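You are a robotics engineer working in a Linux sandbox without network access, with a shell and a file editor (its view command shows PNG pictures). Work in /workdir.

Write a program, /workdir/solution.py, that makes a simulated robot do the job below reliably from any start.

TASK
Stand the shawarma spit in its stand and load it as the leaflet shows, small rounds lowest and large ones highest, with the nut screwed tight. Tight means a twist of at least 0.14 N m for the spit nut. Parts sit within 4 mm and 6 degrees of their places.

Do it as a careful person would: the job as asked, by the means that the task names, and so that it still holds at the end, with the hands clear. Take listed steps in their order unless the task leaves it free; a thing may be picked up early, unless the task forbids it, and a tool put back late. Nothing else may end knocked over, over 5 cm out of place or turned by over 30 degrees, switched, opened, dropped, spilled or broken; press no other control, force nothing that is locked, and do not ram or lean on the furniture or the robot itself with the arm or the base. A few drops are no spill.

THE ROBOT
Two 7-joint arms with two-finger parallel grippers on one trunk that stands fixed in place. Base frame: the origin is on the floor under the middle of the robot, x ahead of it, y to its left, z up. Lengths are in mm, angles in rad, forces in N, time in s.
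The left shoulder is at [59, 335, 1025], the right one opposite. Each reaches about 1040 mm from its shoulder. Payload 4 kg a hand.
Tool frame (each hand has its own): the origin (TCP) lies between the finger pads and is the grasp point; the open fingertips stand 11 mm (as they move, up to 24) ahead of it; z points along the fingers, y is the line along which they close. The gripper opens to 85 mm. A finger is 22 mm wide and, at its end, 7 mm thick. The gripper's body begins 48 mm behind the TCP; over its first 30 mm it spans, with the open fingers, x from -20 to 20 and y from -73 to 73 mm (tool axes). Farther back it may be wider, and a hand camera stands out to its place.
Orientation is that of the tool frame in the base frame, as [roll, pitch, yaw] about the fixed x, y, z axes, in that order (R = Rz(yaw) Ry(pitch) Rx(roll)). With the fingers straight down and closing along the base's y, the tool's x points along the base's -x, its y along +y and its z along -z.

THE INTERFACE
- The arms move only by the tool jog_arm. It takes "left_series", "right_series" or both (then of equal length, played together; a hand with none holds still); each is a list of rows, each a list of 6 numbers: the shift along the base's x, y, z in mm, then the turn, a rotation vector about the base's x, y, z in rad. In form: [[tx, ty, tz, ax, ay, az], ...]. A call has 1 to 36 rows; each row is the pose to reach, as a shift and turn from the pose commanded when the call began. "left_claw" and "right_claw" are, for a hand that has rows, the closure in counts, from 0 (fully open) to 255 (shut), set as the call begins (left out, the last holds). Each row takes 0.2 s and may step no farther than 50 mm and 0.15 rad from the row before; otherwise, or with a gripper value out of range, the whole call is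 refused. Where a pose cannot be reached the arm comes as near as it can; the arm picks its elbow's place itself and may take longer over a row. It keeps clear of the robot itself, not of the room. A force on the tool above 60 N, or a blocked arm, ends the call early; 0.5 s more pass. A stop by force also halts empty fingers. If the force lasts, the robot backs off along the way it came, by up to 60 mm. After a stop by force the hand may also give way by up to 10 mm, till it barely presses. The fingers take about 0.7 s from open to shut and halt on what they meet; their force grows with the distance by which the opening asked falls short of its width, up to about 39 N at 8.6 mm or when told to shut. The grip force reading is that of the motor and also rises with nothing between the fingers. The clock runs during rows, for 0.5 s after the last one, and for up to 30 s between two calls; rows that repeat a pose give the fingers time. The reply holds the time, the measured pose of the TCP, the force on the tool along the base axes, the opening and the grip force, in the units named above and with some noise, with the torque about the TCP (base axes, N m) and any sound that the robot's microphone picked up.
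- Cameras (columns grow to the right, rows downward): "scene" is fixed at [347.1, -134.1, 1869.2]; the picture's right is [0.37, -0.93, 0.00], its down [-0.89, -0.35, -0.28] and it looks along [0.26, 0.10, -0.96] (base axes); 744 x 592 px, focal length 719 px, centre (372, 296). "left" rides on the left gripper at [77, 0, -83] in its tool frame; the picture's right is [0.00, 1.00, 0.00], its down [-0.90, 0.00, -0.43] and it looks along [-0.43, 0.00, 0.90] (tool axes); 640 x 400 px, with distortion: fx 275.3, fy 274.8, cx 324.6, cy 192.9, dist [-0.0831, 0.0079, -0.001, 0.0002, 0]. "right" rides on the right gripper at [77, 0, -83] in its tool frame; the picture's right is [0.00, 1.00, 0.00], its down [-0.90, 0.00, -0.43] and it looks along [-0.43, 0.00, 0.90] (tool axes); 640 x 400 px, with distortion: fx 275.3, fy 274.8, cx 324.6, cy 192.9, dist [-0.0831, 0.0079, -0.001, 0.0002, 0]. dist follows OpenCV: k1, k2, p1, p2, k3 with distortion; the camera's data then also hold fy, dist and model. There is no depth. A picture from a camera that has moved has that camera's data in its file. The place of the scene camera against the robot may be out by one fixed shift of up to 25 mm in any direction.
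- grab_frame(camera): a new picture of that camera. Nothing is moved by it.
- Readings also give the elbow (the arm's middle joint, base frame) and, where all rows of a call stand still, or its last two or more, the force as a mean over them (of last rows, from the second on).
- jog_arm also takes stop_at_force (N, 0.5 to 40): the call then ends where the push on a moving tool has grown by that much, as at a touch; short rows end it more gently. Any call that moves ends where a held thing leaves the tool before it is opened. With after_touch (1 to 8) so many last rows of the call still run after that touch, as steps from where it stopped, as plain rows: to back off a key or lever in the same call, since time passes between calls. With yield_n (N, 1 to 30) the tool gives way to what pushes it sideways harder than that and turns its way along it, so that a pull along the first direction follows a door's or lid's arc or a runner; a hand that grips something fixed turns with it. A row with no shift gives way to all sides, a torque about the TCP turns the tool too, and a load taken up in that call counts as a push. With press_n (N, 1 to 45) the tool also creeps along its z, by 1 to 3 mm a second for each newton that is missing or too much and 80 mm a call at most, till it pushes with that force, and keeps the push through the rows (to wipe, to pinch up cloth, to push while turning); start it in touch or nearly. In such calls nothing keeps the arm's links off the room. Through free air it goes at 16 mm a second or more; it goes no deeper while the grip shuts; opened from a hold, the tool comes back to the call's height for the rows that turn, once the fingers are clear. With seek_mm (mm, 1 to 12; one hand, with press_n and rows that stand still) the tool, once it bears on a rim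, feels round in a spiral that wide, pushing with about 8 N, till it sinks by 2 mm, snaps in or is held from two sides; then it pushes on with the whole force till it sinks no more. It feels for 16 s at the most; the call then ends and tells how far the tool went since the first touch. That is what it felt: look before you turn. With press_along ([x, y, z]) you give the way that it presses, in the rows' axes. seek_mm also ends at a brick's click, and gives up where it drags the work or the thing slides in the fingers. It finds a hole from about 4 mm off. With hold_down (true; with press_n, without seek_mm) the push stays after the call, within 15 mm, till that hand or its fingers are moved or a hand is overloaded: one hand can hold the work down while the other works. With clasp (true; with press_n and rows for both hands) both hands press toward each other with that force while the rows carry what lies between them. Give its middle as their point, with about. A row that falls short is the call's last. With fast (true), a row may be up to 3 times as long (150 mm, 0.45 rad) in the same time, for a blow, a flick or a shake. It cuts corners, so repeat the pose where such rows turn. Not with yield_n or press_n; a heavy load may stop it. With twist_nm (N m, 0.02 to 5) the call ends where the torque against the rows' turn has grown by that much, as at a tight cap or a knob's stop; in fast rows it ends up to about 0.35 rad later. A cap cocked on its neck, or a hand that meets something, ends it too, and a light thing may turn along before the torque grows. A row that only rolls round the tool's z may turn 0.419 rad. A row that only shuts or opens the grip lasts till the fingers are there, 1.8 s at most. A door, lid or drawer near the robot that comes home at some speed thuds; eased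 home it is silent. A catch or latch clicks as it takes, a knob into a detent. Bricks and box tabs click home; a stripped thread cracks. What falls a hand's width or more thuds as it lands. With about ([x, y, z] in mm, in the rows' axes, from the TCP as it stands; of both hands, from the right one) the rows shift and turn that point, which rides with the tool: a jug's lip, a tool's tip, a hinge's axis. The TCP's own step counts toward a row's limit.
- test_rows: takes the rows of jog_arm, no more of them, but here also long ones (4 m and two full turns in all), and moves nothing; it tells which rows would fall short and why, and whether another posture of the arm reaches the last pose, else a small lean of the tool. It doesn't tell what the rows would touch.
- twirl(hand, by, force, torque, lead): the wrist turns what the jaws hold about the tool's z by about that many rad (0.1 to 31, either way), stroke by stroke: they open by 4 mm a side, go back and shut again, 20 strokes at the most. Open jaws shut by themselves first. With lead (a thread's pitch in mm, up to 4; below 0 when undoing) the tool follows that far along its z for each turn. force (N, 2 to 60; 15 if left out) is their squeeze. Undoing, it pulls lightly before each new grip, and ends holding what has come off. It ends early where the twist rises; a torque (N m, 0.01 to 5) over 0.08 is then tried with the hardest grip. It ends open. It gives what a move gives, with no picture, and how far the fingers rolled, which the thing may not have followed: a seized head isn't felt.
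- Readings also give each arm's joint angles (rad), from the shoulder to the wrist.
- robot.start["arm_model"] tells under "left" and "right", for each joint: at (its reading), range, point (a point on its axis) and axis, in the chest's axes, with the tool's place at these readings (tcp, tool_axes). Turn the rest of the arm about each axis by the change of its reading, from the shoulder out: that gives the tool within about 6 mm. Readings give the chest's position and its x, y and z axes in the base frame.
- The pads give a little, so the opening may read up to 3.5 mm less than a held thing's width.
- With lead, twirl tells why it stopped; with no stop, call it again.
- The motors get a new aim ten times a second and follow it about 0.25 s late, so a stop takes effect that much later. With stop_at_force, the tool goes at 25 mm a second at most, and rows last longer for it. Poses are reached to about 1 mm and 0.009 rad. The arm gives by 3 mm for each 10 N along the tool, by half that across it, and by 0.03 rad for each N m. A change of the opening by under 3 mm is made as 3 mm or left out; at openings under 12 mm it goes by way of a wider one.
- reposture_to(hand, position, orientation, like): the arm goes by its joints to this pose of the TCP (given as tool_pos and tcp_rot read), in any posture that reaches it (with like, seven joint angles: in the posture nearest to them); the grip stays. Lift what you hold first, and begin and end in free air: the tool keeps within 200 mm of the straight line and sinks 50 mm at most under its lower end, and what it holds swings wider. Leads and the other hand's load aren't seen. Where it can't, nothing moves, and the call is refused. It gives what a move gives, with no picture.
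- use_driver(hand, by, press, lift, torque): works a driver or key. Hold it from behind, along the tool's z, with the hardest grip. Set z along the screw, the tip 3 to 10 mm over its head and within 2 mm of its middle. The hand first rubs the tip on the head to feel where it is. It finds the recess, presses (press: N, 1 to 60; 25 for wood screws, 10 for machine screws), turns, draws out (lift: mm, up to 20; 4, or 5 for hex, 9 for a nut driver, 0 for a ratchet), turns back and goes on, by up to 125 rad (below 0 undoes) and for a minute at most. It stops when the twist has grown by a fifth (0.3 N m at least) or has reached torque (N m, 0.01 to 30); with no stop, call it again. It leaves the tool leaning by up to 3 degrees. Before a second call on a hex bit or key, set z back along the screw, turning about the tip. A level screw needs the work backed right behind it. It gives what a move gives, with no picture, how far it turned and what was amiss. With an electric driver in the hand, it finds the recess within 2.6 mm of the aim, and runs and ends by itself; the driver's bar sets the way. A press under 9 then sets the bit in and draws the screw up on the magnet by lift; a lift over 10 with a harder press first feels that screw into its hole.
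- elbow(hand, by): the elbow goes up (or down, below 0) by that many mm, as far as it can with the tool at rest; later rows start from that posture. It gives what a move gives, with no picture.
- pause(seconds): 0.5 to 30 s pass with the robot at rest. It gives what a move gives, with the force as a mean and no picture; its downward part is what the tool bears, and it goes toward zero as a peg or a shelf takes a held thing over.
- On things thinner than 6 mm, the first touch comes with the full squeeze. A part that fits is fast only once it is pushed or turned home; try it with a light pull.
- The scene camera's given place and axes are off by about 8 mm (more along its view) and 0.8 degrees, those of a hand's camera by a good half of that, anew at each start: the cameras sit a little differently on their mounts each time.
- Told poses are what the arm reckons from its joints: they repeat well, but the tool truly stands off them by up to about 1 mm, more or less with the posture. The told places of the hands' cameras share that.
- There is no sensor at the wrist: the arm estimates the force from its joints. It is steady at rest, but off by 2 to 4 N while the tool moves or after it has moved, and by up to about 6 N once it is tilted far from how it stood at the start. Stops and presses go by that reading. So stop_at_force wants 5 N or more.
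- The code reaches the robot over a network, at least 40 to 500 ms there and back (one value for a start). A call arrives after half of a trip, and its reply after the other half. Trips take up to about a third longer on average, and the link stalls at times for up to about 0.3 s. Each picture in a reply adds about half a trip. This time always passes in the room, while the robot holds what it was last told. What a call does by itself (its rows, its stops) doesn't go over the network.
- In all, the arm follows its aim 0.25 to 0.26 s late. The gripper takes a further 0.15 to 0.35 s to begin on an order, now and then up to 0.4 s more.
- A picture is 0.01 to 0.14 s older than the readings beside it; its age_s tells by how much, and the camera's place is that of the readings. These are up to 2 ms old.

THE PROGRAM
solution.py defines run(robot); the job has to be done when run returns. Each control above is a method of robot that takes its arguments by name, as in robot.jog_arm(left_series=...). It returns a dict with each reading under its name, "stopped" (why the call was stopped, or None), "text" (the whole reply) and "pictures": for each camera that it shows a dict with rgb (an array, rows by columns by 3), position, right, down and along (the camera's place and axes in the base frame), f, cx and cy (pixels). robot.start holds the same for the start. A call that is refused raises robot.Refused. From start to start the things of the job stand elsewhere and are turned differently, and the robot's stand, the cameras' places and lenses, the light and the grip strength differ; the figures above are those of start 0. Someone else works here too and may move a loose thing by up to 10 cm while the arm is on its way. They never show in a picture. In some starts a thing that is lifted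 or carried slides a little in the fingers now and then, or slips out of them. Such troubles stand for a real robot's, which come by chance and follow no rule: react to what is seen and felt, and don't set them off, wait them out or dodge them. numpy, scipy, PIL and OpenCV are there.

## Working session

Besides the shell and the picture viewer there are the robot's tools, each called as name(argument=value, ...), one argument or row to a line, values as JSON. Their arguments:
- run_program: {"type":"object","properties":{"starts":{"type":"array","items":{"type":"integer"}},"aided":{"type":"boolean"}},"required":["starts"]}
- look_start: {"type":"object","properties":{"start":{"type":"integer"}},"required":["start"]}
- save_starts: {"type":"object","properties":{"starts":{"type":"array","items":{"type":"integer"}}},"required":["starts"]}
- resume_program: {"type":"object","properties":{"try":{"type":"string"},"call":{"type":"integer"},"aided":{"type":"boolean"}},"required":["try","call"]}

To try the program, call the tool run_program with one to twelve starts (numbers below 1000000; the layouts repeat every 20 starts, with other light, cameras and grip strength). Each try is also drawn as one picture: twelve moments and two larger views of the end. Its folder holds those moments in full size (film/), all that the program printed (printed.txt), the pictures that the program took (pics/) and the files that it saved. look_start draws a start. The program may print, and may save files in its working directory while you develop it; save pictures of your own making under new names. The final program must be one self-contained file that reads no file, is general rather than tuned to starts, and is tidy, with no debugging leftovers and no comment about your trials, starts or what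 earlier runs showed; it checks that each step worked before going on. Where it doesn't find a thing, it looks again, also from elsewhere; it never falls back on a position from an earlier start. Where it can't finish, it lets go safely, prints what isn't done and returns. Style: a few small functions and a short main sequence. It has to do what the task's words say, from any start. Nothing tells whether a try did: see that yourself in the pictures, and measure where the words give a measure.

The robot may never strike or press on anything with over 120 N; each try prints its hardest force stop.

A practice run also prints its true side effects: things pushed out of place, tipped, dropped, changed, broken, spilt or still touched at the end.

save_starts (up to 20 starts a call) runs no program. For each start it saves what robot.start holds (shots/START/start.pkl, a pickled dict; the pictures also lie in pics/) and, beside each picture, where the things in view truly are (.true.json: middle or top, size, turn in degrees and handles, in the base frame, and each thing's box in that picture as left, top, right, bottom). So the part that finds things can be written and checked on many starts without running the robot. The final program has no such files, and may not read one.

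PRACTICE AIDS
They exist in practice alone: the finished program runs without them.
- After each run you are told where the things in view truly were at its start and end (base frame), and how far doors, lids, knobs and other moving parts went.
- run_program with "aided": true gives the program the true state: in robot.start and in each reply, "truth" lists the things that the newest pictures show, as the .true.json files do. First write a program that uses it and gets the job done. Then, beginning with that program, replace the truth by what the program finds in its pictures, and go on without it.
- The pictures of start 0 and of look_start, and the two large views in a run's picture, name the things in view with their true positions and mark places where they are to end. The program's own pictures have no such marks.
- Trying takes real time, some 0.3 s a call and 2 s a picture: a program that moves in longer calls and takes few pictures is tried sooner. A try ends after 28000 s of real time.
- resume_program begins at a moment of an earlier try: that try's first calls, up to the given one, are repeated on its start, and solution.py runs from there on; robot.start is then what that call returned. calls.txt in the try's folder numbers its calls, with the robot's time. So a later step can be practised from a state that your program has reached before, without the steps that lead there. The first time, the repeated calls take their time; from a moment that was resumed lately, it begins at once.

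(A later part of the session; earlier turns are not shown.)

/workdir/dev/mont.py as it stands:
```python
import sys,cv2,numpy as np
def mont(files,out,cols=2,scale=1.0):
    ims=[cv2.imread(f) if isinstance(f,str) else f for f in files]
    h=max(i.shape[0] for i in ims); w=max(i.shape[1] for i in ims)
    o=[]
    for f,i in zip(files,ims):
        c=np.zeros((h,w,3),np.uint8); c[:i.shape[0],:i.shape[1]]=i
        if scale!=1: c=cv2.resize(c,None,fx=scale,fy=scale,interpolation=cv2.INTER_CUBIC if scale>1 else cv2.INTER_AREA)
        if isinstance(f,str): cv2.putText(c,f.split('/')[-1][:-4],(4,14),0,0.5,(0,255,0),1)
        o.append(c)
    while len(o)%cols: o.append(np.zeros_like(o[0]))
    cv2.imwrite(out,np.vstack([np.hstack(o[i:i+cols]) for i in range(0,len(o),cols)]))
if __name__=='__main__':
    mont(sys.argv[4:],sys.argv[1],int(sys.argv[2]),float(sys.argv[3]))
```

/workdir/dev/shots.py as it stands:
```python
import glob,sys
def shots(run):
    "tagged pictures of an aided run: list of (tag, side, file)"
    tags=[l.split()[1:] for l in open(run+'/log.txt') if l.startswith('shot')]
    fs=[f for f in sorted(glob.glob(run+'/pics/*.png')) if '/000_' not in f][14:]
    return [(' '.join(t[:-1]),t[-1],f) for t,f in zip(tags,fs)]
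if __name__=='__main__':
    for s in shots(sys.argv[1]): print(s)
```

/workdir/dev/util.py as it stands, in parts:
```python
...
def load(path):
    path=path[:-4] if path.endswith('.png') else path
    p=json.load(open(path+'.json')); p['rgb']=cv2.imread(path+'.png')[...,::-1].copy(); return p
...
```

```bash
cd /workdir; cat dev/e6.py; echo ------; cat dev/e8.py; echo ------; cat dev/e9.py; echo -----; cat dev/e10.py; echo -----; cat dev/e11.py
```

```text
AX=np.array([690,0,0.])
HIGH=[0,0.3,-0.2,1.5,0,0.9,0]
SURVEY=[((560,270,1110),10,30,0),((500,220,1110),20,40,55),((500,340,1110),0,40,-55),((660,360,1090),10,20,-55),((680,210,1090),20,25,55),((640,420,1090),55,40,0),((560,180,1110),-25,35,0)]
def mirror(a,p,az,tilt,roll=0): return np.array(p)*[1,a.sg,1],leaning(-a.sg*az,tilt,-a.sg*roll)
def like(a,q): return np.array(q)*[a.sg,1,a.sg,1,a.sg,1,a.sg]
def home(a): return mirror(a,(580,270,1080),15,65)
def watch(a):
    Q=leaning(-a.sg*45,65); return AX+[0,0,1218]-heading(-a.sg*45)*132-Q@[77,0,-83],Q
def survey(robot,both):
    play({a:a.path([([380,a.sg*330,1150],None)]) for a in both})
    for a in both: a.repost(*mirror(a,*SURVEY[0]),like(a,HIGH))
    for s in SURVEY:
        play({a:a.path([mirror(a,*s)]+[mirror(a,*s)]) for a in both})
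        for a in both: a.report('survey',1); robot.grab_frame(camera=a.side)
    play({a:a.path([mirror(a,*SURVEY[0])]) for a in both})
    for a in both: a.repost(*home(a),like(a,LIKE)); a.report('home',1)
def run(robot):
    L,R=Arm(robot,'left'),Arm(robot,'right'); both=(L,R)
    def shot(a,tag=''):
        r=robot.grab_frame(camera=a.side); log('shot',tag,a.side); return r
    survey(robot,both)
    Q=leaning(-25,55)
    play({L:L.path([([560,200,1080],Q),([625,170,850]-Q[:,2]*70,Q)]),R:R.path([([560,-200,1000],leaning(35,70)),([610,-100,900],leaning(50,70))])})
    L.report('pre',1); R.report('pre',1); shot(L,'holder'); shot(R,'holder')
    L.go([625,170,850]-Q[:,2]*8,step=20)
    L.grip(255); L.report('grip')
    L.go(L.p+[0,0,45],step=10)
    L.go(L.p+[65,-170,0],step=30); L.report('over',1); truth(shot(R,'spitheld'),'sha'); shot(L,'spitheld')
    L.go(L.p-[0,0,60],step=5,stop_at_force=8); L.report('in')
    L.grip(0)
    L.go(L.p-Q[:,2]*60+[0,0,60]); truth(shot(L,'stood'),'sha'); shot(R,'stood')
    play({L:L.path([([580,100,1090],leaning(-35,65)),watch(L)]),R:R.path([([560,-200,1000],leaning(35,70)),home(R)])}); L.report('watch',1); shot(L,'rod'); shot(R,'rod')
    top=780; worker=R
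    for y,r,t,w,nm in [(-194,41,6,0,'foot'),(-286,43,14,10,'small'),(286,43,14,10,'small'),(194,48,14,11,'fat'),(240,53,14,10,'medium'),(-148,53,14,10,'medium'),(-378,53,14,10,'medium'),(-332,48,14,11,'fat'),(-240,63,14,9,'large'),(148,63,14,9,'large'),(332,63,14,9,'large')]:
        a=L if y>0 else R; b=R if y>0 else L
        if a is not worker:
            a.go(*home(a)); play({b:b.path([watch(b)])},claws={b:0}); worker=a; b.report('watch',1)
        c=np.array([760,y,746+r]); Q=leaning(0,60); s=r-1
        play({a:a.path([(c-Q[:,2]*(s+50)+[0,0,90],Q),(c-Q[:,2]*(s+50),Q)])},claws={a:claw(t+7)}); a.report(nm,1); shot(a,'pre '+nm)
        a.go(c-Q[:,2]*s,step=10)
        a.grip(claw(w)); a.report('grip')
        a.go(a.p+[0,0,40],step=10); 
        H=leaning(-a.sg*28,90,-a.sg*90); over=AX+[0,0,1008+10+t/2]-H[:,2]*s
        play({a:a.path([(a.p+[-20,0,110],Q),([640,a.sg*170,over[2]+4],H),(over,H),(over,H)],step=35)}); a.report('over',1); truth(shot(b,'over '+nm),nm,'sha'); shot(a,'over '+nm)
        a.go(a.p-[0,0,45],step=5,stop_at_force=7); a.report('on')
        if a.last['stopped']: shot(a); return
        z=max(845,top+t/2+24)
        a.go(np.r_[a.p[:2],z],step=5,stop_at_force=15); a.report('down',1)
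        a.grip(claw(np.clip(2*(z-top-16),t+10,85)))
        a.go(a.p-H[:,2]*45,step=8); a.report('out'); truth(shot(a,'out '+nm),'sha'); shot(b,'out '+nm); top+=t
        play({a:a.path([([610,a.sg*150,max(z,960)],H),home(a)])})
    for nm,d,h,w in (('onion half',54,20,52),('cored tomato',53,34,51),('top collar',35,12,0),('spit nut',27,15,0)):
        c=[np.array(t['centre']) for t in robot.start['truth'] if t['name']==nm][0]
        a=L if c[1]>0 else R; b=R if a is L else L
        if a is not worker:
            a.go(*home(a)); play({b:b.path([watch(b)])},claws={b:0}); worker=a; b.report('watch',1)
        Q=leaning(-a.sg*20,35); off=Q@[-9,0,17]; lift=12 if h>30 else 7; p=np.r_[c[:2],740+lift]-off
        play({a:a.path([(p+[0,0,150],leaning(-a.sg*20,55)),(p+[0,0,60],Q),(p+[0,0,60],Q)])},claws={a:claw(d+16)}); a.report(nm,1); shot(a,'pre '+nm)
        a.go(p,step=10); a.grip(claw(w)); a.report('grip',1)
        a.go(p+[0,0,60],step=15)
        play({a:a.path([(p+[0,0,150],leaning(-a.sg*20,55)),home(a)])}); a.report('home',1)
        Q=leaning(-a.sg*28,35); off=Q@[-9,0,17]
        a.repost([600,a.sg*230,1080],Q,like(a,HIGH)); a.report('high',1); shot(a,'high '+nm)
        a.go(AX+[0,0,1008+8+lift]-off,hold=1); a.report('over',1); truth(shot(a,'over '+nm),nm,'sha'); shot(b,'over '+nm)
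        if nm=='spit nut': return
        a.go(AX+[0,0,top+lift+2]-off,step=4,stop_at_force=6); a.report('down',1)
        a.grip(claw(d+16)); top+=h
        a.go(np.r_[a.p[:2],1060],step=20); truth(shot(a,'out '+nm),nm,'sha'); shot(b,'out '+nm)
        a.go([600,a.sg*230,1080]); a.repost(*home(a),like(a,LIKE)); a.report('home',1)
------
AX=np.array([690,0,0.])
def mirror(a,p,az,tilt,roll=0): return np.array(p)*[1,a.sg,1],leaning(-a.sg*az,tilt,-a.sg*roll)
def home(a): return mirror(a,(580,270,1080),15,65)
def watch(a):
    Q=leaning(-a.sg*45,70); return AX+[0,0,1235]-heading(-a.sg*45)*160-Q@[77,0,-83],Q
def T(r,nm): return [t for t in r['truth'] if nm in t['name']]
def run(robot):
    L,R=Arm(robot,'left'),Arm(robot,'right'); both=(L,R)
    def shot(a,tag=''):
        r=robot.grab_frame(camera=a.side); log('shot',tag,a.side); return r
    top=926; worker=R; L.go(*watch(L)); L.report('watch',1)
    for nm,d,h,w in (('onion half',54,20,51),('cored tomato',53,34,50),('top collar',35,12,0),('spit nut',27,15,0)):
        a=L if nm=='spit nut' else R; b=R if a is L else L
        if a is not worker:
            a.go(*home(a)); play({b:b.path([watch(b)])},claws={b:0}); worker=a; b.report('watch',1)
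        c=np.array(T(robot.grab_frame(camera='scene'),nm)[0]['centre']); log('shot','scene','scene')
        Q=leaning(-a.sg*30,45); off=Q@[-5,0,16]; lift=14 if h>30 else 11; p=np.r_[c[:2],740+lift]-off
        play({a:a.path([(p+[0,0,150],leaning(-a.sg*30,60)),(p+[0,0,60],Q),(p+[0,0,60],Q)])},claws={a:claw(d+16)}); a.report(nm,1); shot(a,'pre '+nm)
        a.go(p,step=10); a.grip(claw(w)); a.report('grip',1)
        a.go(p+[0,0,60],step=15)
        Q=leaning(-a.sg*55,45); off=Q@[-5,0,16]
        a.go(p+[0,0,110],Q); a.report('turned',1)
        a.go([620,a.sg*130,1060]); a.report('high',1); shot(a,'high '+nm)
        a.go(AX+[0,0,1008+8+lift]-off,hold=1); a.report('over',1); truth(shot(a,'over '+nm),nm,'sha'); shot(b,'over '+nm)
        if nm=='spit nut': break
        a.go(AX+[0,0,top+lift+1]-off,step=4,stop_at_force=6); a.report('down',1)
        a.grip(claw(d+16)); top+=h
        a.go(a.p-heading(-a.sg*55)*50+[0,0,40],step=20); truth(shot(a,'out '+nm),nm,'sha'); shot(b,'out '+nm)
        a.go([620,a.sg*130,1060])
    a.go(a.p-[0,0,25],step=2,stop_at_force=6); a.report('touch',1); truth(a.last,'nut','sha','collar')
    for k in range(3):
        c=a.p+a.R@[-5,0,16]
        rows=[(c+turn([0,0,-t])@(a.p-c),turn([0,0,-t])@a.R) for t in np.arange(1,10)*0.12]
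        p0,R0=a.p,a.R
        play({a:rows},press_n=5,press_along=[0,0,-1]); a.sync(); a.report('stroke',1); truth(a.last,'nut','sha','collar')
        a.grip(claw(38)); truth(shot(a,'nut'),'nut')
        a.go(np.r_[p0[:2],a.p[2]],R0); a.report('back',1)
        a.grip(255); truth(a.last,'nut')
------
AX=np.array([690,0,0.])
def T(r,nm): return [t for t in r['truth'] if nm in t['name']]
def run(robot):
    L,R=Arm(robot,'left'),Arm(robot,'right'); a,b=L,R
    def shot(a,tag=''):
        r=robot.grab_frame(camera=a.side); log('shot',tag,a.side); return r
    nm='spit nut'; d=27
    Q=leaning(-a.sg*30,40); G=np.array([-4,0,15.]); off=Q@G; lift=11
    for k in range(1,2):
        c=np.array(T(robot.grab_frame(camera='scene'),nm)[0]['centre']); log('shot','scene','scene'); p=np.r_[c[:2],740+lift]-off
        play({a:a.path([(p+[0,0,150],leaning(-a.sg*30,60)),(p+[0,0,60],Q),(p+[0,0,60],Q)][k:])},claws={a:claw(d+16)}); a.report(nm,1); shot(a,'pre '+nm)
    a.go(p,step=10); a.grip(255); a.report('grip',1)
    a.go(p+[0,0,60],step=15)
    Q=leaning(-a.sg*55,40)
    a.go(p+[0,0,110],Q); a.report('turned',1)
    a.go([620,a.sg*130,1060]); a.report('high',1); shot(a,'high '+nm)
    Q=leaning(20,40); off=Q@G
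    R.go([560,-150,1140])
    a.go(AX+[0,0,1008+8+lift]-off,Q,hold=1); a.report('over',1); r=shot(a,'over '+nm); truth(r,nm,'sha'); shot(b,'over '+nm)
    a.go(a.p-[0,0,25],step=2,stop_at_force=6); a.report('touch',1); truth(a.last,'nut','sha','collar')
    for k in range(16):
        c=a.p+a.R@G
        rows=[(c+turn([0,0,-t])@(a.p-c),turn([0,0,-t])@a.R) for t in np.arange(1,15)*0.12]
        p0,R0=a.p,a.R
        r=play({a:rows},press_n=5,press_along=[0,0,-1],twist_nm=0.25); a.sync(); a.report('stroke',1); truth(a.last,'nut','sha')
        if r['stopped']: log(r['text']); break
        a.grip(claw(38))
        if k<2: shot(a,'nut')
        play({a:[(q+[0,0,a.p[2]-p0[2]],Q) for q,Q in rows[-2::-1]+[(p0,R0)]]}); a.report('back',1)
        a.grip(255); truth(a.last,'nut')
-----
def T(r,nm): return [t for t in r['truth'] if nm in t['name']]
def run(robot):
    L,R=Arm(robot,'left'),Arm(robot,'right'); a,b=L,R
    G=np.array([-4,0,15.]); robot.grab_frame(camera='left')
    c=a.p+a.R@G; p0,R0=a.p,a.R
    def at(t,dz): return c+turn([0,0,-t])@(p0-c)-[0,0,dz],turn([0,0,-t])@R0
    ts=np.linspace(0,1.74,13); dz=0; prev=None; stuck=0
    for k in range(45):
        w=24.5 if stuck<2 else 22 if stuck<4 else 0
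        a.grip(claw(w)); m0=a.last['left_moment'][2]; f=a.last['left_grasp_force']
        r=play({a:[at(t,dz+t*0.16) for t in ts[1:]]+[at(ts[-1],dz+0.28)]*2}); m1=r['left_moment'][2]; F=r['left_wrist_force']; n=T(r,'nut')[0]
        r2=a.grip(claw(38)); m2=r2['left_moment'][2]
        turned=None if prev is None else (prev-n['yaw'])%360; prev=n['yaw']
        log(k,r['clock'],f,'M',m0,m1,m2,'twist',round(m1-m2,2),'F',np.array(F)-r2['left_wrist_force'],'turned',turned,n['centre'],n['foot_top_z'],a.pose()[0][2],r['stopped'],*extra(r))
        if turned is not None and (turned<60 or turned>300):
            stuck+=1
            if stuck>=6: break
        else: dz+=0.28
        play({a:[at(t,dz) for t in ts[-2::-1]]})
    robot.grab_frame(camera='left')
    a.go(a.p+[0,0,40]); robot.grab_frame(camera='left'); robot.grab_frame(camera='right')
-----
AX=np.array([690,0,0.])
IDS={(574,-99):0,(567,-82):3,(543,-149):4,(519,-51):5,(581,-131):6,(583,-81):7,(631,-171):8,(584,-99):9}
def mirror(a,p,az,tilt,roll=0): return np.array(p)*[1,a.sg,1],leaning(-a.sg*az,tilt,-a.sg*roll)
def like(a,q): return np.array(q)*[a.sg,1,a.sg,1,a.sg,1,a.sg]
def home(a): return mirror(a,(580,270,1080),15,65)
def T(r,nm,near=None):
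    c=[t for t in r['truth'] if nm in t['name']]
    if near is not None: c.sort(key=lambda t:np.linalg.norm(np.array(t['centre'])-near))
    return c[0] if c else dict(centre=None,tilt=None,yaw=None,foot_top_z=None)
def S(t): return t['centre'],t['tilt'],t['yaw']
def tip(w): return 24+57.15*(np.sqrt(1-((w/2-5.87)/57.15)**2)-0.9947)
def spit(a,src,dst,look):
    Q=leaning(-25,55); src=np.r_[src,850.]; dst=np.r_[dst,850.]
    play({a:a.path([(src-Q[:,2]*70,Q)])},claws={a:claw(50)}); a.go(src-Q[:,2]*8,step=20); a.grip(255)
    for tag,p,st in (('up',a.p+[0,0,38],10),('go',dst-Q[:,2]*8+[0,0,38],30)):
        r=a.go(p,step=st); t=T(r,'sha'); P,M=a.pose(); d=(np.array(t['centre'])-P)
        if r['stopped'] or abs(d[2]-22.4)>2 or t['tilt']>1 or r['left_gripper_width']<8:
            log(tag,'EVENT',r['stopped'],d,S(t),r['left_gripper_width']); r=a.go(hold=8); log('  later',S(T(r,'sha')),r['left_gripper_width']); look()
            if r['left_gripper_width']<8 or T(r,'sha')['tilt']>2: return False
    a.go(a.p-[0,0,60],step=5,stop_at_force=8); a.grip(claw(50)); a.go(a.p-Q[:,2]*60); log('spit',a.last['clock'],S(T(a.last,'sha')))
    return T(a.last,'sha')['tilt']<8
def pick_loose(a,c,d,h,w):
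    Q=leaning(-a.sg*30,40); off=Q@[-4,0,15]; p=np.r_[c[:2],740+(14 if h>30 else 11)]-off
    play({a:a.path([(np.r_[a.p[:2],max(a.p[2],880)],None),(p+[0,0,110],Q),(p+[0,0,50],Q)])},claws={a:claw(d+16)})
    a.go(p,step=12); a.grip(claw(w)); return p
LOOSE=(('onion half',54,20,50),('cored tomato',53,34,50),('top collar',35,12,0))
def run(robot):
    n=IDS[tuple(int(v) for v in T(robot.start,'onion')['centre'][:2])] if T(robot.start,'onion')['centre'] else 9
    L,R=Arm(robot,'left'),Arm(robot,'right'); both=(L,R)
    play({a:a.path([([380,a.sg*330,1150],None)]) for a in both})
    for a in both: a.repost(*home(a),like(a,[0,0.1,0,2.3,-0.6,-0.45,0.45]))
    def look(cam='scene'): return robot.grab_frame(camera=cam)
    look()
    if n==0:
        L.go([560,200,1080],leaning(-25,55)); here,there=(625,170),(690,0)
        for k in range(24):
            here=T(L.last,'sha')['centre'][:2] if k else here
            if not spit(L,here,((690,0),(625,170))[k%2],look): break
    if n==3:
        for k in range(30):
            nm,d,h,w=LOOSE[k%3]; t=T(look() if k<3 else R.last,nm)
            if not t['centre'] or abs(t['tilt'])>10 or t['centre'][0]>670 or t['centre'][2]<700: continue
            p=pick_loose(R,np.array(t['centre']),d,h,w); c0=np.array(t['centre'])-p; out=[]
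            for tag,q,st in (('up',p+[0,0,60],15),('high',[620,-130,1060],40),('back',p+[0,0,60],40)):
                r=R.go(q,step=st); t=T(r,nm); P,M=R.pose()
                if r['stopped'] or r['right_gripper_width']<d-4:
                    R.go(hold=8); out.append(f'{tag} OUT {(r["stopped"] or "")[:18]} {P} {S(T(look(),nm))}'); break
                c=np.array(t['centre'])-P
                if np.linalg.norm(c-c0)>2.5: out.append(f'{tag} slid {c-c0} {t["tilt"]}')
                c0=c
            else: R.go(p+[0,0,1],step=10,stop_at_force=8); R.grip(claw(d+16))
            log(k,R.last['clock'],nm,*out)
    if n==9:
        for z in (40,120,250):
            for nm,d,h,w in LOOSE+(('spit nut',27,15,0),):
                t=T(look(),nm)
                if not t['centre'] or t['tilt']>10 or t['centre'][0]>670 or t['centre'][2]<700: continue
                a=L if t['centre'][1]>0 else R
                p=pick_loose(a,np.array(t['centre']),d,h,w); a.go(p+[0,0,z]); a.grip(claw(d+8)); r=a.go(hold=8); log(z,nm,t['centre'],'->',S(T(r,nm)))
                a.go(np.r_[a.p[:2],900])
        look()
    if n in (4,6):
        a=L; L.go([560,200,1080],leaning(-25,55)); spit(L,(625,170),(690,0),look); L.go(*home(L))
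        pick_loose(a,np.array(T(look(),'nut')['centre']),27,15,0); G=np.array([-4,0,15.])
        a.go(a.p+[0,0,60],step=15); a.go(a.p+[0,0,50],leaning(-55,40)); a.go([620,130,1060]); Q=leaning(27,40); R.go([500,-330,1100])
        a.go(AX+[0,0,1024]-Q@G,Q); look('left'); p=a.p
        for dx in (4,3,2,0):
            a.go(p+[dx,0,0]); c=T(a.last,'nut')['centre']; r=a.go(a.p-[0,0,22],step=2,stop_at_force=6); log('offset',dx,c,'->',T(r,'nut')['centre'],T(r,'nut')['foot_top_z'],S(T(r,'sha')))
            if T(r,'nut')['foot_top_z'][0]<1001: break
        c=a.p+a.R@G; p0,R0=a.p,a.R
        def at(t,dz): return c+turn([0,0,-t])@(p0-c)-[0,0,dz],turn([0,0,-t])@R0
        ts=np.linspace(0,1.92,14); dz=0; prev=T(a.last,'nut')['yaw']; level=0.3; stuck=0
        for k in range(34):
            a.grip(255); m0=a.last['left_moment'][2]; f=a.last['left_grasp_force']
            r=play({a:[at(t,dz+t*0.16) for t in ts[1:]]},twist_nm=level); t=T(r,'nut'); done=np.linalg.norm(Rot.from_matrix(a.pose()[1]@R0.T).as_rotvec())
            a.grip(claw(38)); turned=(prev-t['yaw'])%360; prev=t['yaw']
            log(k,r['clock'],f,'level',level,'M',m0,r['left_moment'][2],a.last['left_moment'][2],'hand',round(np.degrees(done)),'nut',turned,t['foot_top_z'],T(r,'sha')['yaw'],(r['stopped'] or '')[:18],*extra(r))
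            dz+=done*0.16
            if turned<8 or turned>300:
                stuck+=1; level=round(level+0.12,2)
                if stuck>=7: break
            play({a:[at(t,dz) for t in ts[::-1] if t<done-0.02 or t==0]})
    if n in (5,7,8):
        for y,r,t,w,nm,spot in {5:[(240,53,14,10,'medium',(560,370)),(332,63,14,9,'large',(450,200))],7:[(286,43,14,10,'small',(600,370)),(194,48,14,11,'fat',(480,300))],8:[(-194,41,6,0,'foot',(600,-450)),(-240,63,14,9,'large',(450,-330))]}[n]:
            a=L if y>0 else R; b=R if y>0 else L
            c=np.array([760,y,746+r]); Q=leaning(0,60); s=r-1
            play({a:a.path([(c-Q[:,2]*(s+50)+[0,0,90],Q),(c-Q[:,2]*(s+50),Q)])},claws={a:claw(t+7)}); a.go(c-Q[:,2]*s,step=12); a.grip(claw(w)); a.go(a.p+[0,0,160],step=20)
            H=leaning(-a.sg*75,90,-a.sg*90); a.go(np.r_[spot,930]-H[:,2]*s,H); a.go(np.r_[a.p[:2],835]); a.grip(0); a.go(a.p-H[:,2]*50); a.go(a.p+[0,0,100]); a.go(*home(a)); a.report('laid',1)
            for trial,(deep,lean,sq) in enumerate(((4,8,4),(3,8,5),(4,0,4),(5,12,6))):
                tr=T(look(),nm,np.r_[spot,747]); c=np.array(tr['centre'],float); top=740+t; log(nm,'lies',S(tr))
                az=-a.sg*45; Q=turn(heading(az)*np.radians(lean)*-a.sg)@leaning(az,45); wc=r-5; wo=wc+11
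                corner=np.array([-11,a.sg*(wo/2+3.5),tip(wo)]); p=np.r_[c[:2],top-deep]-Q@corner
                play({a:a.path([(p+[0,0,130],Q),(p+[0,0,30],Q)])},claws={a:claw(wo)})
                if trial==0: look(a.side)
                a.go(p,step=3,stop_at_force=6); a.report('in'); log('   depth',top-(a.pose()[0]+Q@corner)[2],S(T(a.last,nm,c)))
                if trial==0: look(a.side)
                a.go(a.p+[0,0,0.5]); a.grip(claw(wc-sq)); a.report('pinch'); log('   ',S(T(a.last,nm,c)))
                a.go(a.p+[0,0,30],step=5); a.report('lift'); tr=T(a.last,nm,c); log('   lifted',deep,lean,S(tr))
                if tr['centre'][2]>765: break
                a.go(*home(a))
            else: continue
            rel=(np.array(tr['centre'])-a.p)@a.R; m=np.array([590,0,1000.])
            a.go(a.p+[0,0,200],step=25); a.go(m-a.R@rel); a.report('mid',1); tr=T(look(b.side),nm,m); log('   mid',S(tr))
            if tr['centre'] is None or tr['centre'][2]<900: a.go(*home(a)); continue
            H=leaning(-b.sg*45,90,-b.sg*90); c=np.array(tr['centre'],float)
            play({b:b.path([(c-H[:,2]*(s+90),H)])},claws={b:claw(t+14)}); look(b.side); b.go(c-H[:,2]*(s+2),step=10,stop_at_force=8); b.report('take',1); look(a.side)
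            b.grip(claw(w)); b.report('took'); a.grip(claw(wo)); a.go(a.p+[0,0,60],step=10); log('   given',S(T(a.last,nm,m)),b.pose()[0]); look(a.side)
            a.go(*home(a)); b.go([520,b.sg*500,900]); b.grip(0); b.go(b.p-H[:,2]*50); b.go(*home(b))
```

```bash
cd /workdir; cat dev/kin.py; cat dev/t5.py; cat dev/t6.py; ls runs/007_start2/pics | head -40; python3 dev/shots.py runs/007_start2 | head -60; ls shots/0 shots/0/pics; python3 -c "
import json
t=json.load(open('shots/0/pics/000_scene.true.json'))
print(json.dumps(t)[:3500])"
```

```text
import numpy as np, pickle
from scipy.spatial.transform import Rotation as Rot
from scipy.optimize import least_squares
def fk(m,q,chest=np.array([0,0,1024.8])):
    R=np.eye(3); t=np.zeros(3); pts=[]
    for a,p,d in zip(m['axis'],m['point'],np.array(q)-m['at']):
        a=np.array(a);p=np.array(p)
        pts.append(R@p+t+chest)
        Ri=Rot.from_rotvec(a*d).as_matrix()
        t=R@(p-Ri@p)+t; R=R@Ri
    return R@np.array(m['tcp'])+t+chest, R@np.array(m['tool_axes']).T, np.array(pts)
def ik(m,p,R,q0,elb=None,w=0.02):
    lo,hi=np.array(m['range']).T
    def f(q):
        P,Q,pts=fk(m,q)
        r=[P-p,300*Rot.from_matrix(Q@R.T).as_rotvec(),0.5*(q-q0)]
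        if elb is not None: r.append(w*(pts[3]-elb))
        return np.concatenate(r)
    s=least_squares(f,np.clip(q0,lo+1e-3,hi-1e-3),bounds=(lo,hi))
    return s.x,np.linalg.norm(s.fun[:6])
import sys; sys.path.insert(0,'dev')
from vis import *; from util import *
for run in ('runs/003_start18','runs/003_start0'):
    fs=files(run)[:14]; shots=[(side(f),View(load(f))) for f in fs]
    M,n=calibrate(shots); print(M,n)
    V=[v for _,v in shots]
    x,q=fit_edges(V,lambda x,v:circle(x[:3],x[3]),[683,0,760,86]); print('rim',x,q)
    x,q=fit_edges(V,lambda x,v:square(x[:3],x[3],x[4]),[x[0],x[1],774,33,0],(3,2,2)); print('block',x,q)
    y,q=fit_edges(V,lambda x,v:square(x[:3],x[3],x[4]),[x[0],x[1],x[2],15,0],(3,2,2)); print('hole',y,q)
    y,q=fit_edges(V,lambda x,v:square(x[:3],x[3],x[4]),[625,170,744,54,0],(4,3,2,2)); print('holder',y,q)
V2=[View(load(f),M[side(f)]) for f in files('runs/002_start0')[2:6]]
ims=[]
for nm,m,x0 in [('rim',lambda x,v:circle(x[:3],x[3]),[x[0],x[1],760,86]),('rimin',lambda x,v:circle(x[:3],x[3]),[x[0],x[1],760,82]),('floor',lambda x,v:circle(x[:3],x[3]),[x[0],x[1],744,76]),('block',lambda x,v:square(x[:3],x[3],x[4]),x),('ch',lambda x,v:square(x[:3],x[3],x[4]),[*x[:3],16.5,0]),('hole',lambda x,v:square(x[:3],x[3],x[4]),[x[0],x[1],x[2]-2,13,0])]:
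    y,q=fit_edges(V2,m,x0,(3,2,1.5,1.5)); print(nm,y,q)
    if nm in('rim','block','ch'): ims+=[overlay(v,m(y,v)[:,0]) for v in V2]
mont(ims,'v/a.png',4)
import sys; sys.path.insert(0,'dev')
from vis import *; from util import *; from base import leaning
M={'left': np.r_[0.44,0.41,-0.07,np.radians([-0.15,0.11,-0.29])], 'right': np.r_[3.25,-2.83,-2.23,np.radians([-0.15,0.01,0.11])]}
def rect(n,p,R,ax,off,k=3.6):
    v=View(load(f'runs/004_start0/pics/{n}_right'),M['right'])
    zz,aa=np.meshgrid(np.arange(-180,30,1/k),np.arange(-80,80,1/k) if ax==1 else np.arange(-75,115,1/k))
    P=np.zeros(zz.shape+(3,)); P[...,2]=zz; P[...,ax]=aa; P[...,1-ax]=off
    im=v.sample(v.project(P@R.T+p),v.rgb)[...,::-1]; im=(255*(im/255.)**0.55).astype(np.uint8).copy()
    for z in range(-180,30,20):
        c=int((z+180)*k); cv2.line(im,(c,0),(c,999),(255,120,0),1); cv2.putText(im,str(z),(c+2,12),0,.4,(0,0,200),1)
    for a in range(-60,115,20):
        r=int((a-aa.min())*k); cv2.line(im,(0,r),(999,r),(255,120,0),1); cv2.putText(im,str(a),(2,r-2),0,.4,(0,0,200),1)
    return im
p=np.array([600,120.6,1120.1])
ims=[rect('012',p,leaning(-45,80,90),1,13),rect('009',p,leaning(-45,80,90),1,13),rect('017',p,leaning(-45,80,0),0,14),rect('032',np.array([679.7,2.4,882.5]),leaning(-25,55),0,20)]
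mont(ims,'v/a.png',2)
000_left.json
000_left.png
000_right.json
000_right.png
000_scene.json
000_scene.png
007_left.json
007_left.png
008_right.json
008_right.png
010_left.json
010_left.png
012_right.json
012_right.png
014_left.json
014_left.png
015_right.json
015_right.png
018_left.json
018_left.png
019_right.json
019_right.png
022_left.json
022_left.png
023_right.json
023_right.png
025_left.json
025_left.png
026_right.json
026_right.png
029_left.json
029_left.png
030_right.json
030_right.png
038_left.json
038_left.png
039_right.json
039_right.png
045_right.json
045_right.png
('holder', 'left', 'runs/007_start2/pics/038_left.png')
('holder', 'right', 'runs/007_start2/pics/039_right.png')
('spitheld', 'right', 'runs/007_start2/pics/045_right.png')
('spitheld', 'left', 'runs/007_start2/pics/046_left.png')
('stood', 'left', 'runs/007_start2/pics/051_left.png')
('stood', 'right', 'runs/007_start2/pics/052_right.png')
('rod', 'left', 'runs/007_start2/pics/055_left.png')
('rod', 'right', 'runs/007_start2/pics/056_right.png')
('pre foot', 'right', 'runs/007_start2/pics/058_right.png')
('over foot', 'left', 'runs/007_start2/pics/065_left.png')
('over foot', 'right', 'runs/007_start2/pics/066_right.png')
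('out foot', 'right', 'runs/007_start2/pics/072_right.png')
('out foot', 'left', 'runs/007_start2/pics/073_left.png')
('pre small', 'right', 'runs/007_start2/pics/077_right.png')
('over small', 'left', 'runs/007_start2/pics/084_left.png')
('over small', 'right', 'runs/007_start2/pics/085_right.png')
('out small', 'right', 'runs/007_start2/pics/091_right.png')
('out small', 'left', 'runs/007_start2/pics/092_left.png')
('pre small', 'left', 'runs/007_start2/pics/098_left.png')
('over small', 'right', 'runs/007_start2/pics/105_right.png')
('over small', 'left', 'runs/007_start2/pics/106_left.png')
('out small', 'left', 'runs/007_start2/pics/112_left.png')
('out small', 'right', 'runs/007_start2/pics/113_right.png')
('pre fat', 'left', 'runs/007_start2/pics/117_left.png')
('over fat', 'right', 'runs/007_start2/pics/123_right.png')
('over fat', 'left', 'runs/007_start2/pics/124_left.png')
('out fat', 'left', 'runs/007_start2/pics/130_left.png')
('out fat', 'right', 'runs/007_start2/pics/131_right.png')
('pre medium', 'left', 'runs/007_start2/pics/134_left.png')
('over medium', 'right', 'runs/007_start2/pics/140_right.png')
('over medium', 'left', 'runs/007_start2/pics/141_left.png')
('out medium', 'left', 'runs/007_start2/pics/147_left.png')
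('out medium', 'right', 'runs/007_start2/pics/148_right.png')
('pre medium', 'right', 'runs/007_start2/pics/154_right.png')
('over medium', 'left', 'runs/007_start2/pics/160_left.png')
('over medium', 'right', 'runs/007_start2/pics/161_right.png')
('out medium', 'right', 'runs/007_start2/pics/167_right.png')
('out medium', 'left', 'runs/007_start2/pics/168_left.png')
('pre medium', 'right', 'runs/007_start2/pics/171_right.png')
('over medium', 'left', 'runs/007_start2/pics/177_left.png')
('over medium', 'right', 'runs/007_start2/pics/178_right.png')
('out medium', 'right', 'runs/007_start2/pics/184_right.png')
('out medium', 'left', 'runs/007_start2/pics/185_left.png')
('pre fat', 'right', 'runs/007_start2/pics/188_right.png')
('over fat', 'left', 'runs/007_start2/pics/194_left.png')
('over fat', 'right', 'runs/007_start2/pics/195_right.png')
('out fat', 'right', 'runs/007_start2/pics/200_right.png')
('out fat', 'left', 'runs/007_start2/pics/201_left.png')
('pre large', 'right', 'runs/007_start2/pics/205_right.png')
('over large', 'left', 'runs/007_start2/pics/210_left.png')
('over large', 'right', 'runs/007_start2/pics/211_right.png')
('out large', 'right', 'runs/007_start2/pics/217_right.png')
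('out large', 'left', 'runs/007_start2/pics/218_left.png')
('pre large', 'left', 'runs/007_start2/pics/223_left.png')
('over large', 'right', 'runs/007_start2/pics/229_right.png')
('over large', 'left', 'runs/007_start2/pics/230_left.png')
('out large', 'left', 'runs/007_start2/pics/235_left.png')
('out large', 'right', 'runs/007_start2/pics/236_right.png')
('pre large', 'left', 'runs/007_start2/pics/240_left.png')
('over large', 'right', 'runs/007_start2/pics/245_right.png')
shots/0:
pics
start.pkl

shots/0/pics:
000_left.json
000_left.png
000_left.true.json
000_right.json
000_right.png
000_right.true.json
000_scene.json
000_scene.png
000_scene.true.json
{"time_s": 0.0, "things": [{"name": "shawarma spit", "centre": [625.0, 170.0, 877.0], "size": [26.0, 26.0, 262.0], "yaw": -90.0, "tilt": 0, "foot_top_z": [746.0, 1008.0], "box": [239, 225, 274, 290]}, {"name": "foot plate", "centre": [760.0, -194.0, 787.0], "size": [82.0, 82.0, 6.0], "yaw": 90.0, "tilt": 90, "foot_top_z": [746.0, 828.0], "box": [493, 258, 515, 308]}, {"name": "small chicken round", "centre": [760.0, 286.0, 789.0], "size": [86.0, 86.0, 14.0], "yaw": 90.0, "tilt": 90, "foot_top_z": [746.0, 832.0], "box": [219, 159, 249, 210]}, {"name": "small chicken round", "centre": [760.0, -286.0, 789.0], "size": [86.0, 86.0, 14.0], "yaw": 90.0, "tilt": 90, "foot_top_z": [746.0, 832.0], "box": [545, 276, 573, 329]}, {"name": "fat round", "centre": [760.0, 194.0, 794.0], "size": [96.0, 96.0, 14.0], "yaw": 90.0, "tilt": 90, "foot_top_z": [746.0, 842.0], "box": [268, 173, 299, 230]}, {"name": "medium chicken round", "centre": [760.0, 240.0, 799.0], "size": [106.0, 106.0, 14.0], "yaw": 180.0, "tilt": 90, "foot_top_z": [746.0, 852.0], "box": [240, 159, 275, 223]}, {"name": "medium chicken round", "centre": [760.0, -148.0, 799.0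], "size": [106.0, 106.0, 14.0], "yaw": 180.0, "tilt": 90, "foot_top_z": [746.0, 852.0], "box": [463, 238, 494, 303]}, {"name": "medium chicken round", "centre": [760.0, -378.0, 799.0], "size": [106.0, 106.0, 14.0], "yaw": 180.0, "tilt": 90, "foot_top_z": [746.0, 852.0], "box": [599, 288, 635, 354]}, {"name": "fat round", "centre": [760.0, -332.0, 794.0], "size": [96.0, 96.0, 14.0], "yaw": 90.0, "tilt": 90, "foot_top_z": [746.0, 842.0], "box": [572, 282, 603, 341]}, {"name": "large chicken round", "centre": [760.0, 332.0, 809.0], "size": [126.0, 126.0, 14.0], "yaw": 90.0, "tilt": 90, "foot_top_z": [746.0, 872.0], "box": [184, 132, 228, 208]}, {"name": "large chicken round", "centre": [760.0, 148.0, 809.0], "size": [126.0, 126.0, 14.0], "yaw": 90.0, "tilt": 90, "foot_top_z": [746.0, 872.0], "box": [289, 169, 327, 245]}, {"name": "large chicken round", "centre": [760.0, -240.0, 809.0], "size": [126.0, 126.0, 14.0], "yaw": 90.0, "tilt": 90, "foot_top_z": [746.0, 872.0], "box": [516, 250, 553, 327]}, {"name": "onion half", "centre": [574.0, -99.0, 750.0], "size": [54.0, 54.0, 20.0], "yaw": -108.0, "tilt": 0, "foot_top_z": [740.0, 760.0], "box": [391, 355, 426, 390]}, {"name": "cored tomato", "centre": [618.0, -237.0, 757.0], "size": [53.0, 53.0, 34.0], "yaw": -105.0, "tilt": 0, "foot_top_z": [740.0, 774.0], "box": [481, 359, 517, 394]}, {"name": "top collar", "centre": [501.0, -261.0, 746.0], "size": [35.0, 35.0, 12.0], "yaw": -92.0, "tilt": 0, "foot_top_z": [740.0, 752.0], "box": [477, 440, 501, 464]}, {"name": "spit nut", "centre": [649.0, 280.0, 747.0], "size": [27.0, 27.0, 15.0], "yaw": -127.0, "tilt": 0, "foot_top_z": [740.0, 755.0], "box": [205, 243, 223, 260]}]}
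```

View /workdir/start0/pics/000_scene.png

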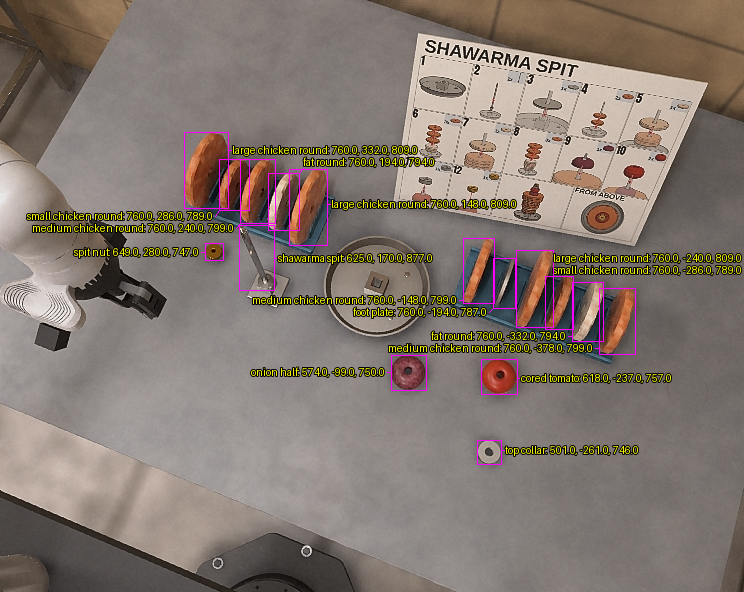

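```bash
cd /workdir; F=$(ls runs/007_start2/pics/*.png | grep -v 000_ | head -14); python3 dev/mont.py v/a.png 3 0.8 $F; P=runs/007_start2/pics; python3 dev/mont.py v/b.png 3 0.8 $P/038_left.png $P/039_right.png $P/045_right.png $P/046_left.png $P/055_left.png $P/058_right.png $P/065_left.png $P/066_right.png $P/072_right.png $P/077_right.png $P/084_left.png $P/085_right.png
```

```text
(no output)
```

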